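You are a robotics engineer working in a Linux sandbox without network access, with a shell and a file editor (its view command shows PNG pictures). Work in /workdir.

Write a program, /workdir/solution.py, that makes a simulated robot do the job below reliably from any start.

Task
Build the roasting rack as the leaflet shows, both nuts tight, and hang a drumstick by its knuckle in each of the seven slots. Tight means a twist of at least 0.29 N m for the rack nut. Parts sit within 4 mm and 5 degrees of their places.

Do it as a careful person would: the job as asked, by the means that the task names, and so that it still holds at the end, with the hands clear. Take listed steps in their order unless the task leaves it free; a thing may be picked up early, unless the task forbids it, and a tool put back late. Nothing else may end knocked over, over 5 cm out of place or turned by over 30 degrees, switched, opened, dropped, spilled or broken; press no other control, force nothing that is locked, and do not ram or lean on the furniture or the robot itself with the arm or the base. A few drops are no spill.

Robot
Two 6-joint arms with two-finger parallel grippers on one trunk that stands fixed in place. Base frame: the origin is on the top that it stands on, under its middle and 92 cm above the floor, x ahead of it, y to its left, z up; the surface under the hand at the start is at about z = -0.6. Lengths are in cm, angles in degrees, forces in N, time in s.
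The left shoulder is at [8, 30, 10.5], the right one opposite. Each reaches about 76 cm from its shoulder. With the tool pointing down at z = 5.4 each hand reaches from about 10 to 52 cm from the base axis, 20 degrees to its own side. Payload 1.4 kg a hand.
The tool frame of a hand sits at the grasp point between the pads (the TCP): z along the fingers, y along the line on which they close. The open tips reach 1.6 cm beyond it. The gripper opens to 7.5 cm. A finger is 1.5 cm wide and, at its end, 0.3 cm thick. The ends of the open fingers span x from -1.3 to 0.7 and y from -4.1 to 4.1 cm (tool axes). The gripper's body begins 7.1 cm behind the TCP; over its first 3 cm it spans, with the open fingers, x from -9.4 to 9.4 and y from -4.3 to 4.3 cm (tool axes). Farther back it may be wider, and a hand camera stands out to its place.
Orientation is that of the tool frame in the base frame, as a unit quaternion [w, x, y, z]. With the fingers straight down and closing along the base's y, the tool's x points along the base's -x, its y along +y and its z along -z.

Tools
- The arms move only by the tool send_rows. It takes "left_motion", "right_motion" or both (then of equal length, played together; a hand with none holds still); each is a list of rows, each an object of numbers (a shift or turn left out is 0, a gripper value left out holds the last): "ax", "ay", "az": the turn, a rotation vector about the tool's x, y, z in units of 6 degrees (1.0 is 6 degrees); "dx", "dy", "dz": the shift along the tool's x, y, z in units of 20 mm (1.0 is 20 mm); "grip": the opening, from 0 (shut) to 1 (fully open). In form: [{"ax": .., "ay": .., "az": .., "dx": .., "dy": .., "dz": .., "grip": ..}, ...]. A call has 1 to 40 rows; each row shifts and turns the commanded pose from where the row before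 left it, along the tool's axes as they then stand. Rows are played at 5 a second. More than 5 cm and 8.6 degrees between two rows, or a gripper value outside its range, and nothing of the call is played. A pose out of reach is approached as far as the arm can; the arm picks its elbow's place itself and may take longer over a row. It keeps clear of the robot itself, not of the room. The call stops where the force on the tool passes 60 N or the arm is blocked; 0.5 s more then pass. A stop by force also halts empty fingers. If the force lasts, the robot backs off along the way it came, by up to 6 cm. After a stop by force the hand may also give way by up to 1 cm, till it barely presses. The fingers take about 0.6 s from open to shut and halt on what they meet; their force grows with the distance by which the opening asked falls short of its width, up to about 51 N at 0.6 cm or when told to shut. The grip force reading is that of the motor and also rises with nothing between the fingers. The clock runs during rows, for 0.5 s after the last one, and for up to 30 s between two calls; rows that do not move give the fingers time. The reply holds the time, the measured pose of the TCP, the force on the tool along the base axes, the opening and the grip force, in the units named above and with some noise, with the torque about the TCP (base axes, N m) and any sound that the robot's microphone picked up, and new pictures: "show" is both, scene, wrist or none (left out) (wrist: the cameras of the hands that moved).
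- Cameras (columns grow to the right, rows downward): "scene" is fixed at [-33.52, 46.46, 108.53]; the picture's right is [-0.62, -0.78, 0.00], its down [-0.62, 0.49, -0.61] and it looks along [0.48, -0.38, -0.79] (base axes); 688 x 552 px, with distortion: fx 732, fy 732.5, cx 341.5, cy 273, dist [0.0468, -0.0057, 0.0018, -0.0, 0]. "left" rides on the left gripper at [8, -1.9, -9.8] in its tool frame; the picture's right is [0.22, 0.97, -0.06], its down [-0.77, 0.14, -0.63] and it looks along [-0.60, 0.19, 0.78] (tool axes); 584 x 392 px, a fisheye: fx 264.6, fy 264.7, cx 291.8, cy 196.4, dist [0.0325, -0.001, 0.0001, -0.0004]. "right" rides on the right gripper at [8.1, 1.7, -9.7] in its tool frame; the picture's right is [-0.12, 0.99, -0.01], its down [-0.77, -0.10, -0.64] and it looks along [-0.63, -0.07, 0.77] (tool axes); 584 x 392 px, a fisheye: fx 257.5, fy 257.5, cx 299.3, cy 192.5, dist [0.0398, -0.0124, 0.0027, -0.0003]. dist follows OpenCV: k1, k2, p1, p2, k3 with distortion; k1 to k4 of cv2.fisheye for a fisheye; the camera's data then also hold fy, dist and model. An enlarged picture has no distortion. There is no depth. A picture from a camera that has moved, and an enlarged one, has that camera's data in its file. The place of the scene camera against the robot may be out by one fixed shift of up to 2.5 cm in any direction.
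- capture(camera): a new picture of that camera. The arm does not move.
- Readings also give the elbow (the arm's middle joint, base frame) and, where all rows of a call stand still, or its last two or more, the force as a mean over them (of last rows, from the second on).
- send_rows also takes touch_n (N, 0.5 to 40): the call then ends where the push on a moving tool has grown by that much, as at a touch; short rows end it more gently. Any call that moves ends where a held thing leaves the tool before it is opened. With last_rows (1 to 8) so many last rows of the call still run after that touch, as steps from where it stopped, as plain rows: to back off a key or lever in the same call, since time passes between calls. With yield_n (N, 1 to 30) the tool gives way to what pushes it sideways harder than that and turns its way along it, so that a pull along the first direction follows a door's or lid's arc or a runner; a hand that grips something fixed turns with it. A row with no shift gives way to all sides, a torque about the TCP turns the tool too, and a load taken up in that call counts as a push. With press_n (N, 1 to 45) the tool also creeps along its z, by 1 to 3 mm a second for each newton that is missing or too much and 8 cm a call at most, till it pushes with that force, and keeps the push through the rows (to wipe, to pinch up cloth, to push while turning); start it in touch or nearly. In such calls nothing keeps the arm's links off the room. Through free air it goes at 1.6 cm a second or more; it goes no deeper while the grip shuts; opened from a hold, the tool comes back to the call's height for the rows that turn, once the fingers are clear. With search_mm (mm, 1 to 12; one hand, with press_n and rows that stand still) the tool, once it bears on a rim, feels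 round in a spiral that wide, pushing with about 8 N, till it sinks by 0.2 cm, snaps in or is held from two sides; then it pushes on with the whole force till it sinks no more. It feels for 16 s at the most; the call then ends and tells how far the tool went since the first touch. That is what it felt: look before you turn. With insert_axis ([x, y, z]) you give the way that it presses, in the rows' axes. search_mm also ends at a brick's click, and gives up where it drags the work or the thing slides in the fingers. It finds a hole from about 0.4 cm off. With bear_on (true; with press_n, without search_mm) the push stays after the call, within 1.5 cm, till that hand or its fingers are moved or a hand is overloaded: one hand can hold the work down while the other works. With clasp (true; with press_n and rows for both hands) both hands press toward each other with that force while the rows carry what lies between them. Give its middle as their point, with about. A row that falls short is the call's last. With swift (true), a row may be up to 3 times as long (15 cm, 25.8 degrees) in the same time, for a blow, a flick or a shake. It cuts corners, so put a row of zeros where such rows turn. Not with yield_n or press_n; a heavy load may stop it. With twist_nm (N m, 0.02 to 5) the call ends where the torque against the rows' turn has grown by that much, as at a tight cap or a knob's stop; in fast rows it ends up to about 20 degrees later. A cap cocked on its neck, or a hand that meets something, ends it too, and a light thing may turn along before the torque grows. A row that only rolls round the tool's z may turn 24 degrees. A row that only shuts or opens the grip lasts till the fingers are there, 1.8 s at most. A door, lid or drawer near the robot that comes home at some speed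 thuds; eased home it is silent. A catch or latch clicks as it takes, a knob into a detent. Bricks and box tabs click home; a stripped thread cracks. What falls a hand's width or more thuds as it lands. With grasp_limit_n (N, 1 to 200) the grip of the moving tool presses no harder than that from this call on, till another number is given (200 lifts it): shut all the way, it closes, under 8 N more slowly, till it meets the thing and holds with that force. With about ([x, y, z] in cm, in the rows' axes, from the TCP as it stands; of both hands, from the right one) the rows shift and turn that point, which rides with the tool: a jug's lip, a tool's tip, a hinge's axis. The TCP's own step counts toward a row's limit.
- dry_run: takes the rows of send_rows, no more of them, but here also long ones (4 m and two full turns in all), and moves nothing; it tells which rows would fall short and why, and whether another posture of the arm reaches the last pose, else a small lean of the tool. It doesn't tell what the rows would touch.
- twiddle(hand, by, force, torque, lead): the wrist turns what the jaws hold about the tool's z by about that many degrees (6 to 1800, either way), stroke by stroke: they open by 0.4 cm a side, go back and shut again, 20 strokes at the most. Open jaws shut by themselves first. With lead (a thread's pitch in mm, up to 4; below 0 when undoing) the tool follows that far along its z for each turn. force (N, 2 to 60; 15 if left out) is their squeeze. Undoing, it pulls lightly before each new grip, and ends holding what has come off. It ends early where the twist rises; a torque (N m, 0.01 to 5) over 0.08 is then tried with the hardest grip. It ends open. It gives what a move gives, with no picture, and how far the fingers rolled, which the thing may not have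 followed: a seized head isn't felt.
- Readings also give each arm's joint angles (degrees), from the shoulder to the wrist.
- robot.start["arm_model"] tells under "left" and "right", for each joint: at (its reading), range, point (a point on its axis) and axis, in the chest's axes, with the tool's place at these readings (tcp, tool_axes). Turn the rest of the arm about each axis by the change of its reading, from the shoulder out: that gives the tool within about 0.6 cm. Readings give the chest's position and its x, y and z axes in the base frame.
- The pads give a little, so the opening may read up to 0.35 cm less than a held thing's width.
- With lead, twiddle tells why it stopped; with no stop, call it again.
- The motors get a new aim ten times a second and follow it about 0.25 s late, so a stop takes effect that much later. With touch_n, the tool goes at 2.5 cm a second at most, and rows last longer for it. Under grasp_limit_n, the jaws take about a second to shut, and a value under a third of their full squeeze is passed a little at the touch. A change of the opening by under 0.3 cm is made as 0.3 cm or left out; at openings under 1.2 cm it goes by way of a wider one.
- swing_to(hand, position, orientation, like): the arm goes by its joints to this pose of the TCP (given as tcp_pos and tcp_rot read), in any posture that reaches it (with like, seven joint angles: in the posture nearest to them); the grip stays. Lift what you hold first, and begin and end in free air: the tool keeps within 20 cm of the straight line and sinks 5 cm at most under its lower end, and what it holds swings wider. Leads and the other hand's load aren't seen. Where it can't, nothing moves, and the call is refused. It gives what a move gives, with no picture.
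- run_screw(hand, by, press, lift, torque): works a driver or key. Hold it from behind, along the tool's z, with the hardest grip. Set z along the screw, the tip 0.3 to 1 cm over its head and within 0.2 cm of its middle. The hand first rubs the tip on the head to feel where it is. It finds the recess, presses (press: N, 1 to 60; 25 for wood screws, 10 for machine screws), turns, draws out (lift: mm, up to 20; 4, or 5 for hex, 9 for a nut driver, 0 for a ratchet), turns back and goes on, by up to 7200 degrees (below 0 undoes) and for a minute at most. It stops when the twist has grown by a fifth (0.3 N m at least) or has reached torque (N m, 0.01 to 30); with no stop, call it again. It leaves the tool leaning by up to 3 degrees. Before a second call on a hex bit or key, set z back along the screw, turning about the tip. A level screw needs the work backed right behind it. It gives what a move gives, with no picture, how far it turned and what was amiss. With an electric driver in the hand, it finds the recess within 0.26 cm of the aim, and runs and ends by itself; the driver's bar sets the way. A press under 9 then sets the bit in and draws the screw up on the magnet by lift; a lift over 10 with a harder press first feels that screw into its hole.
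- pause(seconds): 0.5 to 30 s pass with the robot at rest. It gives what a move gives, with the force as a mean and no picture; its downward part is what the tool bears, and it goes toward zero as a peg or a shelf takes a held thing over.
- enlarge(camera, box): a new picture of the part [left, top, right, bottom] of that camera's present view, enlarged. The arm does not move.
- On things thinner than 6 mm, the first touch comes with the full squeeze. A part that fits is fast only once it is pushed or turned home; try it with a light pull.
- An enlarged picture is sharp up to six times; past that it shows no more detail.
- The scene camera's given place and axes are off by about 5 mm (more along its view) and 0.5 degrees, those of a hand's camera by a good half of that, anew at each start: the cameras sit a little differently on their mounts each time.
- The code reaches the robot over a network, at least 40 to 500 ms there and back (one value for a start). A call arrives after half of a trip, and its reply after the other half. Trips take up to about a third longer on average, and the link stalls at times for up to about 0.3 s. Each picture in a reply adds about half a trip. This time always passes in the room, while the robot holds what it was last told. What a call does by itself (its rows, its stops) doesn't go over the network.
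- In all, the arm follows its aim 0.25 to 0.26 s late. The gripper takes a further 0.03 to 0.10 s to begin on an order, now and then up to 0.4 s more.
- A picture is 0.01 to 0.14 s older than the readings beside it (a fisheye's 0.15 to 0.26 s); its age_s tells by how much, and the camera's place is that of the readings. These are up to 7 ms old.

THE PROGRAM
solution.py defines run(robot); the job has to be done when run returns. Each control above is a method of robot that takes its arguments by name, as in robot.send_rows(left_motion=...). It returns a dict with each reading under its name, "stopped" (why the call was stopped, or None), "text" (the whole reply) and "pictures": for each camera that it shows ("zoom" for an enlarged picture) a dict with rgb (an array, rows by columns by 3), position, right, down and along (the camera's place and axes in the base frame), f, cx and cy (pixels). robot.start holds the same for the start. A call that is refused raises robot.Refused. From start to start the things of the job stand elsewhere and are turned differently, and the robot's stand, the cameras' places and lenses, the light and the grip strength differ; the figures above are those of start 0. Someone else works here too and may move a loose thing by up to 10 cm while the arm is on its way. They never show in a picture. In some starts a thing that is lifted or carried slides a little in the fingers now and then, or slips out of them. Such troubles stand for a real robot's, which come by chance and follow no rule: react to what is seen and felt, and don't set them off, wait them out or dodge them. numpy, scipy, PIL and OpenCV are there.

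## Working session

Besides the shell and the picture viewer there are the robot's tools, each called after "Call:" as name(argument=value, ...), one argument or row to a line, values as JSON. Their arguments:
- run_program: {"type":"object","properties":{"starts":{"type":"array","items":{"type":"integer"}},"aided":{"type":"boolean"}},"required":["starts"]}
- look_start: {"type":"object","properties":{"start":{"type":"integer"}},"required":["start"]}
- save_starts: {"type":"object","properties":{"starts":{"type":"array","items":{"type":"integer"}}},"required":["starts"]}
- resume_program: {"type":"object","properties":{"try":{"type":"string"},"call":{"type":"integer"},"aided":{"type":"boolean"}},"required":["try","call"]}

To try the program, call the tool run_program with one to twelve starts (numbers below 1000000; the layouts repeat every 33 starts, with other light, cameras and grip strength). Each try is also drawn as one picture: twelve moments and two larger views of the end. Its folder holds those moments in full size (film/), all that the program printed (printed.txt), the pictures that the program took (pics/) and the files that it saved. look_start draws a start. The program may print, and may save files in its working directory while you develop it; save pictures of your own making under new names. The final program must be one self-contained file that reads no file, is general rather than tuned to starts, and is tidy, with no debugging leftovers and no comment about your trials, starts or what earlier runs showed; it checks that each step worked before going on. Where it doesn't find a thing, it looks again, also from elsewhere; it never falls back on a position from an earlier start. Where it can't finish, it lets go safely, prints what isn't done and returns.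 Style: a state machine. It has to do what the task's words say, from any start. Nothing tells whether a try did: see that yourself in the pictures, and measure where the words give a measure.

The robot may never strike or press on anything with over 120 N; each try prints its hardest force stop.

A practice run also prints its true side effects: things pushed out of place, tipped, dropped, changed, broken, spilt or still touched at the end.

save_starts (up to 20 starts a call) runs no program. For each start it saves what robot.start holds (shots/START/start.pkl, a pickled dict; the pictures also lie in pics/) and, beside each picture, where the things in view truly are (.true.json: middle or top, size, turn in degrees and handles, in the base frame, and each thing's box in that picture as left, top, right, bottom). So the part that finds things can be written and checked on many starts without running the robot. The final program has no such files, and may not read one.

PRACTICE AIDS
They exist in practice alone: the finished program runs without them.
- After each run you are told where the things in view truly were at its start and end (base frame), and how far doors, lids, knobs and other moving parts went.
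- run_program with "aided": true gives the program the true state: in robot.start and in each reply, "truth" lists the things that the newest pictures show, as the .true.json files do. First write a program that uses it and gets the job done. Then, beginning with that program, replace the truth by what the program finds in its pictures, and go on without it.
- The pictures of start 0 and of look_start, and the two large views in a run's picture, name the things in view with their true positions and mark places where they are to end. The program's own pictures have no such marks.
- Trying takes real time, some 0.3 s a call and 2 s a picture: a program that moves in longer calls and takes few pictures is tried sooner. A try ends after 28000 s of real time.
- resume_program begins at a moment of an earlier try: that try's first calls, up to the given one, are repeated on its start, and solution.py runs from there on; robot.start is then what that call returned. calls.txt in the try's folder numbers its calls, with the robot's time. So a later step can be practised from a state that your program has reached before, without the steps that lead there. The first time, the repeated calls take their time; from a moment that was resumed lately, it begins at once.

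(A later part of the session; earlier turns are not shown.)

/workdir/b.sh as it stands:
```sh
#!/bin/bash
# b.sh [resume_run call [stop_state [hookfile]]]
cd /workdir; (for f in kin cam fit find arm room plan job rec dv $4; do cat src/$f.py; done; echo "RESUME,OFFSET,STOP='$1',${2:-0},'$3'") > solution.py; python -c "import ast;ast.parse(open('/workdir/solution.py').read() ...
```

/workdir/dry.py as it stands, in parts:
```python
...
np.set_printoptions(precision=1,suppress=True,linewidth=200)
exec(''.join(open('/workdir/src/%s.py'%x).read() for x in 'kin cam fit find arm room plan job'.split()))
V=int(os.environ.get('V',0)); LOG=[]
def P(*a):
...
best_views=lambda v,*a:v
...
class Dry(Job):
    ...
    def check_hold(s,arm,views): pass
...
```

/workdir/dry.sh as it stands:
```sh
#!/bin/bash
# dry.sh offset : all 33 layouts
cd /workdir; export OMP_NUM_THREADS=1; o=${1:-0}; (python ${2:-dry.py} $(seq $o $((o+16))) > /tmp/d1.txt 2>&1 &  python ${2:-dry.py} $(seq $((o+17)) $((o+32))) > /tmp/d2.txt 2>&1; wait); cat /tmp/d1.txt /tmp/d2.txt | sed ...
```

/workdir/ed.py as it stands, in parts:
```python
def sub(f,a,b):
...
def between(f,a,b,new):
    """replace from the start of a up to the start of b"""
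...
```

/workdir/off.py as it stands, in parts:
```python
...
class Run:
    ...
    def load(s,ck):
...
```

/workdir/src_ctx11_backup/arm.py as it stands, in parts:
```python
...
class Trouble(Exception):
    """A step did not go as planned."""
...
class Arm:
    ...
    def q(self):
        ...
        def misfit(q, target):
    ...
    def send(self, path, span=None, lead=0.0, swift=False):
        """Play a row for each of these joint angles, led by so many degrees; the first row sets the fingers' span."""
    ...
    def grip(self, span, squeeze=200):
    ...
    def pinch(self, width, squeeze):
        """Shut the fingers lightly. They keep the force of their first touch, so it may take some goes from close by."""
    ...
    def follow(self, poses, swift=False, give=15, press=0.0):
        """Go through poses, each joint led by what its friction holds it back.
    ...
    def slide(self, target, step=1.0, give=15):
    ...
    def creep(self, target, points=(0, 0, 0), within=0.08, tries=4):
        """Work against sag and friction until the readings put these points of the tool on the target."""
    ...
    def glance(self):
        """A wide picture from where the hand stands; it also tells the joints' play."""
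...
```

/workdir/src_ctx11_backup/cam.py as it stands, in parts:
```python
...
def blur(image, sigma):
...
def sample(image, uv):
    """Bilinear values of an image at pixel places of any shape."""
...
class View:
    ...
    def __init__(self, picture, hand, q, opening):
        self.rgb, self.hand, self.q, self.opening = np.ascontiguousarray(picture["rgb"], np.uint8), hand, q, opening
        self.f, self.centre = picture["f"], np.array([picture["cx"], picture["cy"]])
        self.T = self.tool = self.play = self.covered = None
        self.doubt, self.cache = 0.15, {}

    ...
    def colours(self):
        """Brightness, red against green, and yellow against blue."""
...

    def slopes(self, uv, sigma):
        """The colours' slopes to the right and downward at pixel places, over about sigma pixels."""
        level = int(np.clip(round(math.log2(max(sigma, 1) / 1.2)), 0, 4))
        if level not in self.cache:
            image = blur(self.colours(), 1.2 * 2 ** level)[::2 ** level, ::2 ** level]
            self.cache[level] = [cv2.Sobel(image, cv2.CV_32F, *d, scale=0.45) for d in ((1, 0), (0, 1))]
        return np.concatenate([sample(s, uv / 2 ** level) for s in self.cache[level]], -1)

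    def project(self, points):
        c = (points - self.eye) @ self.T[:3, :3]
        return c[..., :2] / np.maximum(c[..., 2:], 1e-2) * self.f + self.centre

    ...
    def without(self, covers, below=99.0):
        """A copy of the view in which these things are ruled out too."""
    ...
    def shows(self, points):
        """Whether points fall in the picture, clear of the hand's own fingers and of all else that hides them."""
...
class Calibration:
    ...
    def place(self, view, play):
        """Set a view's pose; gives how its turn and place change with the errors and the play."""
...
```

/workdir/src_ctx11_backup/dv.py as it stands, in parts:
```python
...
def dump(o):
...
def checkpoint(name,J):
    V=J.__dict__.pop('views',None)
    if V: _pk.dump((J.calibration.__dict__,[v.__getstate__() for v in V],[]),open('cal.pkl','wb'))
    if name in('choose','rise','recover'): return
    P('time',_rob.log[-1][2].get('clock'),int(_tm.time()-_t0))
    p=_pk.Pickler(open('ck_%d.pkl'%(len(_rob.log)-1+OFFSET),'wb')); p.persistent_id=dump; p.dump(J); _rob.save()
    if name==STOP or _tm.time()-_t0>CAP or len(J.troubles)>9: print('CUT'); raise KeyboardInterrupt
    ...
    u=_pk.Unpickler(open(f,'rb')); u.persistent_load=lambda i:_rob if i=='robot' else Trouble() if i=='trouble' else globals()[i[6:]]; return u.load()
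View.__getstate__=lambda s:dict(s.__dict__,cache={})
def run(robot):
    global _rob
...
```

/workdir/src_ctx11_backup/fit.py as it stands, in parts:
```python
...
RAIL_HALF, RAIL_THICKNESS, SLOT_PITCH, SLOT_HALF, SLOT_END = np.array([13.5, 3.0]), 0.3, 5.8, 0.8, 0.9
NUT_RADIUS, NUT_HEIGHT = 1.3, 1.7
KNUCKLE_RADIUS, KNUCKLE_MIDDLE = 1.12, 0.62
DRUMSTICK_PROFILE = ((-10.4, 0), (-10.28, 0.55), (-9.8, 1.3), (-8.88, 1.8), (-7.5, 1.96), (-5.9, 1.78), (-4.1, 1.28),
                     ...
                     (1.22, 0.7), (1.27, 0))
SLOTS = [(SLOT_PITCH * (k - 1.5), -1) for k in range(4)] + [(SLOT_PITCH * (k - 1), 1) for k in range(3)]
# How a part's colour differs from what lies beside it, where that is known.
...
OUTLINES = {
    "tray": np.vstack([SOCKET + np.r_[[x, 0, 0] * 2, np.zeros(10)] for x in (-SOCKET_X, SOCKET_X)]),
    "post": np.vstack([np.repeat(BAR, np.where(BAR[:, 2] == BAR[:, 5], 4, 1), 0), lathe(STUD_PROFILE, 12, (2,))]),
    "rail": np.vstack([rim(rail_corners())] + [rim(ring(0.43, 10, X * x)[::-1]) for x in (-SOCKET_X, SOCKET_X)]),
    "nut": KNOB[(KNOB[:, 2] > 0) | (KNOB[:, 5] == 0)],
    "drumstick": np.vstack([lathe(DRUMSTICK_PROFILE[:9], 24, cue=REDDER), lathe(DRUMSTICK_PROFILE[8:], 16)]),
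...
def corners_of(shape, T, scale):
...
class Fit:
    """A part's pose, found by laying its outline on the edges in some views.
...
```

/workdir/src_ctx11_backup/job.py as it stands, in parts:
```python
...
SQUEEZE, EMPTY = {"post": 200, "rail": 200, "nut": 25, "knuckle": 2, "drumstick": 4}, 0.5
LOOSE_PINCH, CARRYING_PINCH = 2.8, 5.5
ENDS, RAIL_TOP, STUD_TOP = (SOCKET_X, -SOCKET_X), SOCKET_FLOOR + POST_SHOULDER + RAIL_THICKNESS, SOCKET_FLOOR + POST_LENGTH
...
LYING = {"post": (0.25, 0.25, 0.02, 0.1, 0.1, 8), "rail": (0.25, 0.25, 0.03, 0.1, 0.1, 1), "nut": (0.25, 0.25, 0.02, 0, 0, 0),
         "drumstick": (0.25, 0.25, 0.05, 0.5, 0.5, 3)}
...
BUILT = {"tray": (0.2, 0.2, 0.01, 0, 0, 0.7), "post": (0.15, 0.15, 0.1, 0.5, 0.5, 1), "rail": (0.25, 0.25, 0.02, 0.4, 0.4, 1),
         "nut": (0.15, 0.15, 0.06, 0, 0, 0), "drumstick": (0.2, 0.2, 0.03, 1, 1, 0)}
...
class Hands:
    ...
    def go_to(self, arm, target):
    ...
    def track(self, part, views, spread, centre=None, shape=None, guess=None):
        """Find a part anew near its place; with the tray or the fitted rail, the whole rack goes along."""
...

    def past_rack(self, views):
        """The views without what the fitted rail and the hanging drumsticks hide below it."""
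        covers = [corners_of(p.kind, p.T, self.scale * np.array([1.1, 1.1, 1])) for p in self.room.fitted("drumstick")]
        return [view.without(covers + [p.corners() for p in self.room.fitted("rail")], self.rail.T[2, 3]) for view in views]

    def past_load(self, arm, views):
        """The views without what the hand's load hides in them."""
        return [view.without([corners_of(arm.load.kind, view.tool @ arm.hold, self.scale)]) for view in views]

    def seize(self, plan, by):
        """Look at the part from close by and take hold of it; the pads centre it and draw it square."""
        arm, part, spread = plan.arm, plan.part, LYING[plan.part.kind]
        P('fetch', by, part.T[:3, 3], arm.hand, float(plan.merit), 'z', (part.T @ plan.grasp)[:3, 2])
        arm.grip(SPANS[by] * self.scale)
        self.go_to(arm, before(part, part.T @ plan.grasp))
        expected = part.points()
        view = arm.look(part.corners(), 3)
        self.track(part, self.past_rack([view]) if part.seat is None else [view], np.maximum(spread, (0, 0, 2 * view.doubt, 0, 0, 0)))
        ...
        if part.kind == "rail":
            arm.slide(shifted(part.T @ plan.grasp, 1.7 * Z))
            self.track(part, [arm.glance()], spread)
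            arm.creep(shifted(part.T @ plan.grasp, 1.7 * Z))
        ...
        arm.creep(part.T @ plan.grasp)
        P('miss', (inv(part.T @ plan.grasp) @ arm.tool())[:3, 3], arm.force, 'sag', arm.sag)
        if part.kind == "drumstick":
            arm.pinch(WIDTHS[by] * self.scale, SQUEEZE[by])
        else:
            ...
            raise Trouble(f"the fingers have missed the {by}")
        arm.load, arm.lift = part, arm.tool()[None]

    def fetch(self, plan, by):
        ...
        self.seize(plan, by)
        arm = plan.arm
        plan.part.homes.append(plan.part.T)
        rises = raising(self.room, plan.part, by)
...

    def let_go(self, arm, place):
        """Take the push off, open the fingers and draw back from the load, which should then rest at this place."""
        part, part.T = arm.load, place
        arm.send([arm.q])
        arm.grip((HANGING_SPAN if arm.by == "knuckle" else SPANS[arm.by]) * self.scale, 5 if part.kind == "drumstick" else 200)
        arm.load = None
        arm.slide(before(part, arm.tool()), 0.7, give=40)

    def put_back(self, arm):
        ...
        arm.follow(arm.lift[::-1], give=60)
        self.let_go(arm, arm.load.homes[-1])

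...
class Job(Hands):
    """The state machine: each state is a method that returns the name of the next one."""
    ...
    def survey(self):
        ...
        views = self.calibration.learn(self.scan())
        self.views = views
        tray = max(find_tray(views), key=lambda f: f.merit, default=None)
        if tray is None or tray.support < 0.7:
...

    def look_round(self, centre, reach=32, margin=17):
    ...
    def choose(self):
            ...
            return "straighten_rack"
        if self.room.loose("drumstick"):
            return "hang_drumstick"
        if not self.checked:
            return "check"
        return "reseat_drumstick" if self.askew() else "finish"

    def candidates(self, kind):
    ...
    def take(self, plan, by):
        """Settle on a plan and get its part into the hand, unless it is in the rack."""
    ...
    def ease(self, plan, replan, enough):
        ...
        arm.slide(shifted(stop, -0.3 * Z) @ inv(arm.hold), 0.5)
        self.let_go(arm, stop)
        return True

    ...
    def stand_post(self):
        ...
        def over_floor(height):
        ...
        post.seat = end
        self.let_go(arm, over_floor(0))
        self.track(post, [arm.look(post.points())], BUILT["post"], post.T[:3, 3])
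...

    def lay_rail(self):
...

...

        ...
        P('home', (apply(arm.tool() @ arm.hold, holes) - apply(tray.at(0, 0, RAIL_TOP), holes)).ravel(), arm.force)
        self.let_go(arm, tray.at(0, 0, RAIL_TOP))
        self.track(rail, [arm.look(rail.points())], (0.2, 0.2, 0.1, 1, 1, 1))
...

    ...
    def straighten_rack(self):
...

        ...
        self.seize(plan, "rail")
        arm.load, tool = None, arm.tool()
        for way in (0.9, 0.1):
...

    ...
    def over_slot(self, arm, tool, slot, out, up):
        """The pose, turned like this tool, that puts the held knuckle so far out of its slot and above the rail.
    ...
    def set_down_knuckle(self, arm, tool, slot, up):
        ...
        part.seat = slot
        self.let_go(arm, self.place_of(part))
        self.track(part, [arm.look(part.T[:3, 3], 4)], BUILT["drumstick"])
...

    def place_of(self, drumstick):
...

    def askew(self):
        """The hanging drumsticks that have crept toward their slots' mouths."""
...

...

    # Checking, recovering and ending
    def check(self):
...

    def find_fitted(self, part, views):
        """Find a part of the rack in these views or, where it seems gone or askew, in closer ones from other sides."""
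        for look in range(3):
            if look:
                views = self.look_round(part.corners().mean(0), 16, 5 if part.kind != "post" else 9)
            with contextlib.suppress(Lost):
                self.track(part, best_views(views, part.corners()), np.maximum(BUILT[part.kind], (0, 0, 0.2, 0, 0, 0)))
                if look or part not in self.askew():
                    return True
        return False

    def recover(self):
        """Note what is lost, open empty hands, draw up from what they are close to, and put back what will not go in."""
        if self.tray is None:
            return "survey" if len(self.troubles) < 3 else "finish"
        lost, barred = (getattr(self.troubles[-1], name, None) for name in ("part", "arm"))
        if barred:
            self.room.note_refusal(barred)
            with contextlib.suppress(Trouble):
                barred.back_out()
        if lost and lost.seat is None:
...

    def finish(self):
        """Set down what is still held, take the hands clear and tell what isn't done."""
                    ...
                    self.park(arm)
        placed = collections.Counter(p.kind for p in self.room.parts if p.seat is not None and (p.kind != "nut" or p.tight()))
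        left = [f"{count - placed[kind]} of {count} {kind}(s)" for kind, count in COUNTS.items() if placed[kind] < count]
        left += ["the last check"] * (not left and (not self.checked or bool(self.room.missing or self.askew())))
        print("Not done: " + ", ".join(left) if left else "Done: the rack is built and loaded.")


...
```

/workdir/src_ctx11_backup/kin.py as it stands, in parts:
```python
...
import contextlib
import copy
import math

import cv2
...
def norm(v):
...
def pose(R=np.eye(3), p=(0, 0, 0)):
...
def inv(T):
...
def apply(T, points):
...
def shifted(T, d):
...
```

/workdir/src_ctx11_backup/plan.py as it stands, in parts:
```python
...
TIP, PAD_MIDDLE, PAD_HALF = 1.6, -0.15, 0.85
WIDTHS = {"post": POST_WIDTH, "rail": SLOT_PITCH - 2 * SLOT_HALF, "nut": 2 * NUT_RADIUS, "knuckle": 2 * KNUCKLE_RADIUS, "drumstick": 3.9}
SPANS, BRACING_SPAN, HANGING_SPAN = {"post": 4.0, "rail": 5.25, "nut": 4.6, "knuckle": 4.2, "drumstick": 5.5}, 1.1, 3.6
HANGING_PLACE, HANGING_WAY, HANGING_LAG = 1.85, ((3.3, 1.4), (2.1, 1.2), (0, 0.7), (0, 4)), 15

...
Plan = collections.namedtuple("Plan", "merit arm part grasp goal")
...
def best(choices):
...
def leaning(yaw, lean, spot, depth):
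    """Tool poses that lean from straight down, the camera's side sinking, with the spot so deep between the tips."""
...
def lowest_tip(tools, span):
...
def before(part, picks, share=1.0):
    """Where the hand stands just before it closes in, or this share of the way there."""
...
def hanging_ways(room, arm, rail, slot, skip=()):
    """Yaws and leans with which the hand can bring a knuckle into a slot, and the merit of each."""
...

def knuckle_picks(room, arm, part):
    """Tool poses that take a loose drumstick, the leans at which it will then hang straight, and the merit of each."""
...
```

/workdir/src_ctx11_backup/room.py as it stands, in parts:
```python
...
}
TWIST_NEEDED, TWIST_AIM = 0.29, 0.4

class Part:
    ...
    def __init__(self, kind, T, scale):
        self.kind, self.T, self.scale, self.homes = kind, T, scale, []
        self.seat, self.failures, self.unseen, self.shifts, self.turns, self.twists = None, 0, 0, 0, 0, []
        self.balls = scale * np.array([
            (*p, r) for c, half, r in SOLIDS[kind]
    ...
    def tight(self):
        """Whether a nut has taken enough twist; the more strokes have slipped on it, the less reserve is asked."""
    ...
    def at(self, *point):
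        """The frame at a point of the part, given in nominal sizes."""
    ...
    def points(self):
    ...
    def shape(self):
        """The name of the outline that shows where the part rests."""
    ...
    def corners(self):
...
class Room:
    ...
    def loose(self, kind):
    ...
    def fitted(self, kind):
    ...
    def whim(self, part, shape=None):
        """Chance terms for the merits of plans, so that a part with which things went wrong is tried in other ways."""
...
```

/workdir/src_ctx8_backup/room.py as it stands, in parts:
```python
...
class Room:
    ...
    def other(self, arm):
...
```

```bash
cd /workdir && cat > /tmp/e.py <<'E'
import sys; sys.path.insert(0,'/workdir')
from ed import *
sub('kin','import copy\n','import copy\nimport functools\n')
sub('cam','self.doubt, self.cache = 0.15, {}','self.doubt, self.original = 0.15, self')
between('cam','    def slopes(self, uv, sigma):','    def project(','''    @functools.lru_cache(16)
    def slope_maps(self, level):
        image = blur(self.colours(), 1.2 * 2 ** level)[::2 ** level, ::2 ** level]
        return [np.int16(cv2.Sobel(image, cv2.CV_32F, *d, scale=1800)) for d in ((1, 0), (0, 1))]

    def slopes(self, uv, sigma):
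        """The colours' slopes to the right and downward at pixel places, over about sigma pixels."""
        level = int(np.clip(round(math.log2(max(sigma, 1) / 1.2)), 0, 4))
        return np.concatenate([sample(s, uv / 2 ** level) for s in self.original.slope_maps(level)], -1) / np.float32(4000)

''')
sub('dv',"View.__getstate__=lambda s:dict(s.__dict__,cache={})\n","")
sub('dv',"""    V=J.__dict__.pop('views',None)
    if V: _pk.dump((J.calibration.__dict__,[v.__getstate__() for v in V],[]),open('cal.pkl','wb'))
""","")
sub('job',"        self.views = views\n","")

# planning a reseat
sub('plan','HANGING_LAG = 1.85,','HANGING_LAG = 1.88,')
sub('plan','def knuckle_picks(','''def plan_reseat(room, arm, rail, part):
    """How an arm can take a hanging knuckle with the low corners of its pads, which stay above the rail."""
    yaw, lean, merit = hanging_ways(room, arm, rail, part.seat, [part])
    k = (merit + room.whim(part, len(merit))).argmax()
    sine, cosine = math.sin(math.radians(lean[k])), math.cos(math.radians(lean[k]))
    inset = (KNUCKLE_MIDDLE * part.scale - 0.18) / (abs(sine) + 0.7 * cosine)
    pick = leaning(yaw[k], lean[k], part.at(0, 0, KNUCKLE_MIDDLE)[:3, 3], 0.7 * inset)
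    return Plan(merit[k], arm, part, inv(part.T) @ pick @ pose(p=math.copysign(PAD_HALF - inset, -sine) * X), part.seat)


def knuckle_picks(''')

between('job','    def past_rack(self, views):','    def past_load(','''    def past_rack(self, views, but=None):
        """The views without what the fitted rail and the hanging drumsticks, but for a given one, hide below it."""
        covers = [corners_of(p.kind, p.T, self.scale * np.array([1.1, 1.1, 1])) for p in self.room.fitted("drumstick") if p is not but]
        return [view.without(covers + [p.corners() for p in self.room.fitted("rail")], self.rail.T[2, 3] - 0.1) for view in views]

''')
between('job','    def seize(self, plan, by):','        P(\'miss\'','''    def close_in(self, plan):
        """Look at a part from close by, and bring the open fingers round it."""
        arm, part, spread = plan.arm, plan.part, LYING[plan.part.kind]
        expected = part.points()
        view = arm.look(part.corners(), 3)
        self.track(part, self.past_rack([view]) if part.seat is None else [view], np.maximum(spread, (0, 0, 2 * view.doubt, 0, 0, 0)))
        if norm(part.points() - expected).max() > 1.2:
            raise Trouble(f"the {part.kind} has moved")
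        if part.kind == "rail":
            arm.slide(shifted(part.T @ plan.grasp, 1.7 * Z))
            self.track(part, [arm.glance()], spread)
            arm.creep(shifted(part.T @ plan.grasp, 1.7 * Z))
        elif norm(part.points() - expected).max() > 0.4:
            arm.slide(before(part, part.T @ plan.grasp))
        arm.slide(part.T @ plan.grasp, 0.7)

    def close_in_on_rail(self, plan):
        """Bring the open fingers round a hanging knuckle by stages, measuring it against the rail at each."""
        arm, part, rail = plan.arm, plan.part, self.rail
        for height in (1.7, 0.4):
            views, on_rail = [arm.glance(), arm.look(part.T[:3, 3], 4)], inv(rail.T) @ part.T
            self.track(rail, views, np.maximum(BUILT["rail"], (0, 0, 0.1, 0, 0, 0)), part.T[:3, 3])
            part.T = rail.T @ pose(p=on_rail[:3, 3] * (1, 1, 0))
            self.track(part, views[1:], (0.08, 0.08, 0, 0, 0, 0))
            arm.slide(shifted(part.T @ plan.grasp, height * Z), 0.5)
            arm.creep(shifted(part.T @ plan.grasp, height * Z), within=0.12)

    def seize(self, plan, by):
        """Take hold of a part; the pads centre it and draw it square."""
        arm, part = plan.arm, plan.part
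        P('fetch', by, part.T[:3, 3], arm.hand, float(plan.merit), 'z', (part.T @ plan.grasp)[:3, 2])
        arm.grip(SPANS[by] * self.scale)
        self.go_to(arm, before(part, part.T @ plan.grasp))
        (self.close_in_on_rail if part.shape() == "knuckle" else self.close_in)(plan)
        arm.creep(part.T @ plan.grasp)
''')
sub('job','arm.pinch(WIDTHS[by] * self.scale, SQUEEZE[by])','arm.pinch(WIDTHS[by] * self.scale, SQUEEZE[by] if part.seat is None else CARRYING_PINCH)')
sub('job','''        arm.load, arm.lift = part, arm.tool()[None]
''','')
sub('job','''        arm = plan.arm
        plan.part.homes''','''        arm, plan.arm.load = plan.arm, plan.part
        plan.part.homes''')
between('job','    def let_go(self, arm, place):','        arm.send([arm.q])','''    def let_go(self, arm, part, place):
        """Take the push off, open the fingers and draw back from a part, which should then rest at this place."""
        part.T = place
''')
sub('job','self.let_go(arm, arm.load.homes[-1])','self.let_go(arm, arm.load, arm.load.homes[-1])')
sub('job','self.let_go(arm, stop)','self.let_go(arm, part, stop)')
sub('job','self.let_go(arm, over_floor(0))','self.let_go(arm, post, over_floor(0))')
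sub('job','self.let_go(arm, tray.at(0, 0, RAIL_TOP))','self.let_go(arm, rail, tray.at(0, 0, RAIL_TOP))')
sub('job','self.let_go(arm, self.place_of(part))','self.let_go(arm, part, self.place_of(part))')
sub('job','arm.load, tool = None, arm.tool()','tool = arm.tool()')
sub('job','''        arm.send([arm.q])
        arm.grip(SPANS["rail"] * self.scale)
        arm.slide(before(rail, arm.tool()), 0.7, give=40)
''','''        self.let_go(arm, rail, rail.T)
''')
sub('job','''        if self.room.loose("drumstick"):
            return "hang_drumstick"
        if not self.checked:
            return "check"
        return "reseat_drumstick" if self.askew() else "finish"
''','''        if len(self.room.fitted("drumstick")) in (FRONT_SLOTS, len(SLOTS)):
            if not self.checked:
                return "check"
            if self.askew():
                return "reseat_drumstick"
        return "hang_drumstick" if self.room.loose("drumstick") else "finish"
''')
sub('fit','SLOTS = [(SLOT_PITCH * (k - 1.5), -1) for k in range(4)] + [(SLOT_PITCH * (k - 1), 1) for k in range(3)]',
'''FRONT_SLOTS, BACK_SLOTS = 4, 3
SLOTS = [(SLOT_PITCH * (k - (count - 1) / 2), side) for side, count in ((-1, FRONT_SLOTS), (1, BACK_SLOTS)) for k in range(count)]''')
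sub('fit','KNUCKLE_RADIUS, KNUCKLE_MIDDLE = 1.12, 0.62','KNUCKLE_RADIUS, KNUCKLE_MIDDLE, DRUMSTICK_MIDDLE = 1.12, 0.62, -4.6')
between('job','    def askew(self):','    # Checking, recovering','''    def misfit(self, drumstick):
        """The farthest that a hanging drumstick's knuckle or middle is off its place, or the one out of plumb with the other."""
        off, slant = (drumstick.T - self.place_of(drumstick))[:2, 3], DRUMSTICK_MIDDLE * self.scale * drumstick.T[:2, 2]
        return norm([off, off + slant, slant]).max()

    def askew(self):
        """The hanging drumsticks that are worth setting down anew; the more often one has been, the less reserve is asked."""
        return [p for p in self.room.fitted("drumstick") if self.misfit(p) > TOLERANCE - 0.09 + 0.003 * p.reseats ** 3]

    def reseat_drumstick(self):
        """Lift a drumstick that hangs askew just off the rail, and set it down at its place."""
        part = self.askew()[0]
        part.T, part.reseats = pose(self.rail.T, part.T[:3, 3]), part.reseats + 1
        plan = best(plan_reseat(self.room, arm, self.rail, part) for arm in self.arms)
        arm, _, slot = self.take(plan, "knuckle")
        self.seize(plan, "knuckle")
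        arm.grip(0, CARRYING_PINCH)
        tool = arm.tool()
        arm.follow([shifted(tool, 0.3 * Z)])
        arm.creep(self.over_slot(arm, tool, slot, 0, 0.25))
        P('reheld', arm.opening - WIDTHS['knuckle'] * self.scale, arm.grip_force, 'tip', float(lowest_tip(inv(self.rail.T) @ tool, arm.opening)), apply(arm.hold, KNUCKLE_MIDDLE * self.scale * Z), 'at', apply(inv(self.rail.T), (arm.tool() @ arm.hold)[:3, 3]) / self.scale - (slot[0], 0, 0))
        self.let_go(arm, part, self.place_of(part))
        return "check"

''')
between('job','    def find_fitted(self, part, views):','    def recover(self):','''    def find_fitted(self, part, views):
        """Find a part of the rack in these views or, where it seems gone, in closer ones from other sides."""
        for look in range(3):
            if look:
                views = self.look_round(part.corners().mean(0), 16, 5 if part.kind != "post" else 9)
            with contextlib.suppress(Lost):
                self.track(part, best_views(views, part.corners()), np.maximum(BUILT[part.kind], (0, 0, 0.2, 0, 0, 0)))
                if part.kind == "drumstick":
                    self.find_slant(part, views)
                return True
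        return False

    def find_slant(self, part, views):
        """Find how a drumstick's meat hangs under its knuckle, if it shows."""
        plumb_line = pose(p=part.T[:3, 3])
        fit = Fit(OUTLINES["drumstick"], self.past_rack(views, part), plumb_line, self.scale, plumb_line, (0.1, 0.1, 0.05, 4, 4, 0))
        part.T = fit.T if fit.support > 0.45 else plumb_line
        P('slant', part.seat, (inv(self.place_of(part)) @ part.T)[:2, 3], np.degrees(-part.T[:2, 2] @ self.rail.T[:2, :2]), fit.support, float(self.misfit(part)))

''')
sub('job','''        placed = collections.Counter(p.kind for p in self.room.parts if p.seat is not None and (p.kind != "nut" or p.tight()))
''','''        placed = collections.Counter(p.kind for p in self.room.parts if self.in_order(p))
''')
sub('job','bool(self.room.missing or self.askew())','bool(self.room.missing)')
sub('job','''    def finish(self):''','''    def in_order(self, part):
        if part.seat is None:
            return False
        return part.tight() if part.kind == "nut" else part.kind != "drumstick" or self.misfit(part) <= TOLERANCE

    def finish(self):''')
sub('room','TWIST_NEEDED, TWIST_AIM = 0.29, 0.4','TWIST_NEEDED, TWIST_AIM, TOLERANCE = 0.29, 0.4, 0.4')
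sub('room','''        self.seat, self.failures, self.unseen, self.shifts, self.turns, self.twists = None, 0, 0, 0, 0, []
''','''        self.seat, self.turns, self.twists = None, 0, []
        self.failures = self.unseen = self.shifts = self.reseats = 0
''')
E
python /tmp/e.py; cat ed.py; ./b.sh; grep -n "let_go" src/job.py | cut -c1-110; OMP_NUM_THREADS=1 python mem.py 038_start134 | head -10; cat dry.py
```

```text
def sub(f,a,b):
    f='/workdir/src/'+f+'.py'; s=open(f).read(); assert s.count(a)==1,(f,s.count(a),a); open(f,'w').write(s.replace(a,b))
def between(f,a,b,new):
    """replace from the start of a up to the start of b"""
    f='/workdir/src/'+f+'.py'; s=open(f).read(); assert s.count(a)==1,(f,s.count(a),a); i=s.index(a); j=s.index(b,i+1) if b else len(s); open(f,'w').write(s[:i]+new+s[j:])
175:    def let_go(self, arm, part, place):
186:        self.let_go(arm, arm.load, arm.load.homes[-1])
469:        self.let_go(arm, part, stop)
504:        self.let_go(arm, post, over_floor(0))
523:        self.let_go(arm, rail, tray.at(0, 0, RAIL_TOP))
661:        self.let_go(arm, rail, rail.T)
764:        self.let_go(arm, part, self.place_of(part))
792:        self.let_go(arm, part, self.place_of(part))
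import 106 106 0.5
load 113 113 0.5
views 133 134 0.8
learn() 224 198 5.4
adopt('rail',) 309 284 12.5
adopt('drumstick',) 331 268 19.4
chart() 331 312 28.5
adopt('post',) 357 297 37.0
adopt('nut',) 370 297 46.4
done 370 297 46.4
# dry.py starts... : run the state machine on a perfect kinematic robot with true part poses (no vision)
import sys,json,glob,pickle,time,os
import numpy as np
np.set_printoptions(precision=1,suppress=True,linewidth=200)
exec(''.join(open('/workdir/src/%s.py'%x).read() for x in 'kin cam fit find arm room plan job'.split()))
V=int(os.environ.get('V',0)); LOG=[]
def P(*a):
    LOG.append(a)
    if V and a[0] not in('fast','wrench','above','below','miss','open','held','seen','home','pushed'): print(*['%.2f'%x if isinstance(x,float) else x for x in a])
def checkpoint(*a): pass
class Fake:
    class Refused(Exception): pass
    def __init__(s,n):
        s.start=pickle.load(open(f'/workdir/shots/{n%33}/start.pkl','rb')); s.T={h:forward(h,np.array([0,-8,82,84,0,0.])) for h in SIDE}; s.op={h:7.5 for h in SIDE}
        s.rows=0; s.worst=np.full(7,9.)
    def reply(s):
        r=dict(stopped=None,text='')
        for h in SIDE:
            x,y,z,w=Rotation.from_matrix(s.T[h][:3,:3]).as_quat()
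            r.update({h+'_tcp_pos':s.T[h][:3,3],h+'_tcp_rot':[w,x,y,z],h+'_opening':s.op[h],h+'_finger_force':2,h+'_wrist_force':[0,0,0],h+'_ft_torque':[0,0,.6 if hasattr(s,'J') and s.J.part and s.J.part.turns>5.5 else .06]})
        return r
    def send_rows(s,swift,grasp_limit_n,**m):
        (k,rows),=m.items(); h=k[:-7]
        for row in rows:
            s.T[h]=s.T[h]@pose(turn(np.array([row['ax'],row['ay'],row['az']])*6),np.array([row['dx'],row['dy'],row['dz']])*2); s.rows+=1
            if 'grip' in row: s.op[h]=row['grip']*7.5 or WIDTHS[getattr(s.J,'by','nut') if s.J.part.kind=='drumstick' else s.J.part.kind]*s.J.scale
            q=inverse(h,s.T[h])
            if slack(q)<-2.5: P('LIMIT',h,q)
        return s.reply()
class NoView:
    doubt=0.03
    def __getattr__(s,n): return lambda *a,**k:s
Arm.glance=Arm.look=lambda s,*a:NoView()
best_views=lambda v,*a:v
_sweep=Arm.sweep
def sweep(s,way):
    J=s.robot.J; c=np.vstack([s.aim,way]); q=np.vstack([np.linspace(a,b,12) for a,b in zip(c,c[1:])])
    G=J.room.gaps(s,q,beside=s.other.aim[None]).min((0,2)); s.robot.worst=np.minimum(s.robot.worst,G)
    if G.min()<0: P('TIGHT',s.hand,J.state,G)
    if len(way)>1: P('vias',len(way)-1,int(effort(c[1:],c[:-1]).sum()),int(effort(c[0],c[-1])))
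    if s.load and s.by=='knuckle':
        for x in q: swing(s,s.tool(x))
    _sweep(s,way)
Arm.sweep=sweep
def swing(a,tool):
    g=lean_of(tool[2,:3]); lam=max(a.lam,12) if a.squeeze>3 else a.lam; a.alpha=np.clip(a.alpha,g-lam,g+lam)
class Dry(Job):
    def rise(s):
        
        for a in s.arms: a.reply=a.robot.reply(); a.aim=a.sent=a.q
        n=s.n; th={}; rnd=s.rnd=np.random.default_rng(n)
        for f in glob.glob(f'/workdir/shots/{n%33}/pics/*.true.json'):
            for t in json.load(open(f))['things']: th[t['name'],tuple(t['centre'])]=t
        s.calibration.errors=s.calibration.errors+np.tile(ERROR_SPREAD*np.r_[np.ones(6),np.zeros(15)],2)*rnd.normal(0,1,42)
        tr=next(t for t in th.values() if t['name']=='drip tray'); s.scale=k=tr['size'][0]/29.2; z0=tr['foot_top_z'][0]
        floor=grid(*SPACE,1.0,0); s.room.tall=0*floor[...,0]
        for t in th.values():
            c=np.array(t['centre'])-z0*Z; nm=t['name']
            if nm=='kettle': s.room.tall=25.*(np.minimum(norm(floor[...,:2]-c[:2])-10,norm(floor[...,:2]-t['handles'][0][:2])-4)<0)
            if 'yaw' not in t: continue
            R=turn(Z,t['yaw']); lo,hi=np.array(t['foot_top_z'])-z0
            if nm=='drip tray': p=s.tray=Part('tray',pose(R,c*(1,1,0)),k); p.seat=0
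            elif nm=='slotted rail': p=s.rail=Part('rail',pose(R@turn(Z,180*rnd.integers(2)),(*c[:2],hi)),k)
            elif nm in('rack post','rack nut'): p=Part(nm[5:],pose(R,(*c[:2],lo)),k)
            elif nm=='chicken drumstick': p=Part('drumstick',pose(turn(Z,t['yaw']-90)@turn(Y,95),c)@pose(p=4.55*k*Z),k)
            else: continue
            s.room.parts.append(p)
        s.room.fence(); s.room.choose_rests(); P("rest",[a.rest[0] for a in s.arms]); s.setup(); return 'choose'
    def setup(s): pass
    def track(s,*a,**k): pass
    def rack_lean(s): return -0.1
    def grips(s,*a): return True
    def search(s):
        s.room.parts.append(s.room.missing.pop(0)); return 'choose'
    def seize(s,plan,by):
        s.by=by; Job.seize(s,plan,by); a=plan.arm; a.alpha=lean_of(a.hold[:3,2]); a.lam=s.rnd.choice([2,10,20,40])
    def check_hold(s,arm,views): pass
    def past_load(s,arm,views): return views
    def check_swing(s,arm,views):
        swing(arm,arm.tool()); T=leaning(0,arm.alpha,np.zeros(3),0.); arm.hold=inv(T)@dangle(T,arm.grasped); return True
def test(n,cls=Dry):
    LOG.clear(); r=Fake(n); r.J=J=cls(r); J.n=n; t=time.process_time()
    import io,contextlib
    with contextlib.redirect_stdout(sys.stdout if V else io.StringIO()): J.run()
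    m=' '.join('%s%s%.1f'%(a[1][0],a[3][0].upper(),a[4]) for a in LOG if a[0]=='fetch')
    tr=collections.Counter(str(a[2])[:28] for a in LOG if a[0]=='TROUBLE')
    print(n,m,'st',['%d%s'%(a[1]-a[2],'' if a[4] is None else 'b') for a in LOG if a[0]=='stroke'],'NB'*sum(a[0]=='NO BRACE' for a in LOG),'up',sum(a[0]=='upright' for a in LOG),r.worst,'lim',sum(a[0]=='LIMIT' for a in LOG),'%ds'%(time.process_time()-t),dict(tr) or '',flush=True)
    return J
MOST_TROUBLES=6; FRICTION=FRICTION*0
if __name__=='__main__':
    for n in sys.argv[1:]: test(int(n))Exception ignored on flushing sys.stdout:
BrokenPipeError: [Errno 32] Broken pipe
```

```bash
cd /workdir && python - <<'E'
s=open('dry.py').read()
s=s.replace("    def check_hold(s,arm,views): pass\n","""    def check_hold(s,arm,views): pass
    def find_slant(s,part,views): part.T=s.place_of(part)@pose(p=(0,.35*(part.reseats<int(os.environ.get('RE',0))),0))
""")
s=s.replace("'held','seen'","'held','slant','seen'")
open('dry.py','w').write(s)
E
RE=1 V=1 python dry.py 4 2>&1 | tail -32 | grep -v "STATE ch"; cat > src/h5.py <<'E'
_askew=Job.askew
Job.askew=lambda s: _askew(s) or [p for p in s.room.fitted('drumstick') if p.reseats<1 and not s.room.loose('drumstick') and sum(q.reseats>0 for q in s.room.parts)<5][::-1]
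E
RE=1 timeout 550 ./dry.sh 2>&1 | cut -c1-170
```

```text
fetch knuckle [ 22.3 -22.8   2. ] right 0.71 z [-0.   0.6 -0.8]
vias 2 74 73
upright 44.05 slant 10.00 tilt 0.00 way -6.00 45 0.43 2 [-0.2 -0.   1.1]
vias 1 86 85
upright 32.05 slant -12.00 tilt 0.00 way -6.00 30 0.51 2 [-0.2 -0.   1.1]
hung (0.0, 1) [0.  1.9 0. ]
STATE reseat_drumstick
fetch knuckle [27.6  1.7 13.8] left 0.56 z [ 0.3 -0.  -0.9]
vias 2 71 67
reheld 0.00 2 tip 0.18 [0.3 0.  1.3] at [-0.   2.   0.2]
vias 2 83 78
STATE reseat_drumstick
fetch knuckle [27.  -3.9 13.8] right 0.56 z [ 0.3 -0.  -1. ]
reheld 0.00 2 tip 0.18 [0.2 0.  1.3] at [0.  2.  0.2]
vias 2 85 73
STATE reseat_drumstick
fetch knuckle [26.4 -9.5 13.8] right 0.58 z [ 0.3 -0.  -1. ]
vias 3 85 73
vias 2 71 68
reheld 0.00 2 tip 0.18 [0.2 0.  1.3] at [0.  2.  0.2]
STATE finish
Done: the rack is built and loaded.
4 pL1.0 pR1.0 rL1.0 rR1.0 nR2.3 nL2.2 rL1.0 kL1.2 kR1.2 kR1.2 kL1.1 kL0.6 kL0.6 kR0.6 kR0.6 kR1.2 kL1.1 kR0.7 kL0.6 kR0.6 kR0.6 st ['190b', '180b']  up 16 [0.9 0.4 2.6 2.2 1.7 1.5 3.5] lim 0 38s 
Still running in the background as job /tmp/bash_jobs.1000/4e94ae05bfeb (pid 17081).
```

```bash
cd /workdir && sleep 100; pgrep -f dry.py; cat /tmp/d1.txt /tmp/d2.txt | sed -E -e 's/  */ /g' -e 's/[pnkr][LR](0\.[4-9]|[12]\.[0-9]) //g' -e 's/lim 0 //' -e 's/st \[[^]]*\]//' | cut -c1-150
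```

```text
0 kR0.1  up 17 [0.6 0.3 2.5 2.7 2.8 1.4 0.9] 33s 
1  up 17 [ 0.9 -0.2 2.6 2. 2.8 1.5 2.3] 62s 
2 kR-0.1  up 25 [ 0.9 -0.7 2.4 2.3 1.6 2. 1.2] 69s {'the drumstick does not hang ': 1}
3 kL0.1  up 17 [ 1.2 -0.1 2.4 4.3 5.4 1.8 1.1] 32s 
4  up 16 [0.9 0.4 2.6 2.2 1.7 1.5 3.5] 36s 
5  up 15 [ 0.9 -0.1 2.6 3.5 2. 1.1 1.3] 26s 
6  up 16 [ 0.9 -0.8 2.3 2.1 1.6 1.9 2.4] 35s 
7  up 16 [ 1. -0.2 2. 2.8 1.9 3.4 2.1] 50s 
8  up 15 [ 1.1 -0.4 2.8 4. 5.8 2.6 1.3] 29s 
9 kR0.1  up 23 [ 1. -0.4 2.7 2.2 1.4 3. 1.2] 78s 
10  up 16 [ 0.9 -0.2 2.4 2.3 3.1 3.2 5.1] 43s 
17 kR0.3  up 17 [ 1. -0.4 2.4 1.2 2.6 2.2 2. ] 47s 
18  up 16 [ 0.9 -0.1 2.6 3.2 4.1 1.3 1.2] 31s 
19  up 17 [ 0.9 -0.3 2.7 3. 3.1 2.5 3.4] 36s 
20  up 16 [0.9 0.4 2.5 1.5 1.9 2.4 2.5] 30s 
21  up 16 [ 0.7 -0. 2.8 3.6 2.9 1.9 2.2] 30s 
22  up 17 [ 0.9 -0.5 2.7 2.2 3.6 1.9 2.1] 51s 
23 dL0.8  up 16 [ 1.1 -0.5 2.3 2.8 5.3 3.1 1. ] 47s 
24 kR0.3 kR0.2  up 18 [ 1. -0.4 2.7 2.1 3.1 5.4 2.8] 22s 
25 dR-0.0  up 16 [ 1. -0.7 2.7 3.5 3.7 1.5 0.2] 44s 
26  up 15 [0.9 0.5 2.8 2.7 4.4 7.3 2.5] 29s 
27  up 19 [ 0.9 -0.3 2.7 3. 5.4 2.2 0.9] 30s 
28  up 16 [ 0.9 -0.1 2.5 2. 3. 1.2 4.1] 29s 
29  up 15 [ 1. -0. 2.8 2. 2.3 2. 4.6] 33s 
30  up 14 [ 1. -0.3 2.5 3.4 4.4 1.4 1.9] 32s 
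31  up 17 [ 0.9 -0.6 2.6 3.5 1.3 4.7 2.7] 33s 
```

```bash
cd /workdir && ./b.sh "" 0 "" h5 && tail -4 solution.py | cut -c1-150
```

```text
def HOOK(J): pass
_askew=Job.askew
Job.askew=lambda s: _askew(s) or [p for p in s.room.fitted('drumstick') if p.reseats<1 and not s.room.loose('drumstick') and sum(q.reseats>0 for q in 
RESUME,OFFSET,STOP='',0,''
```

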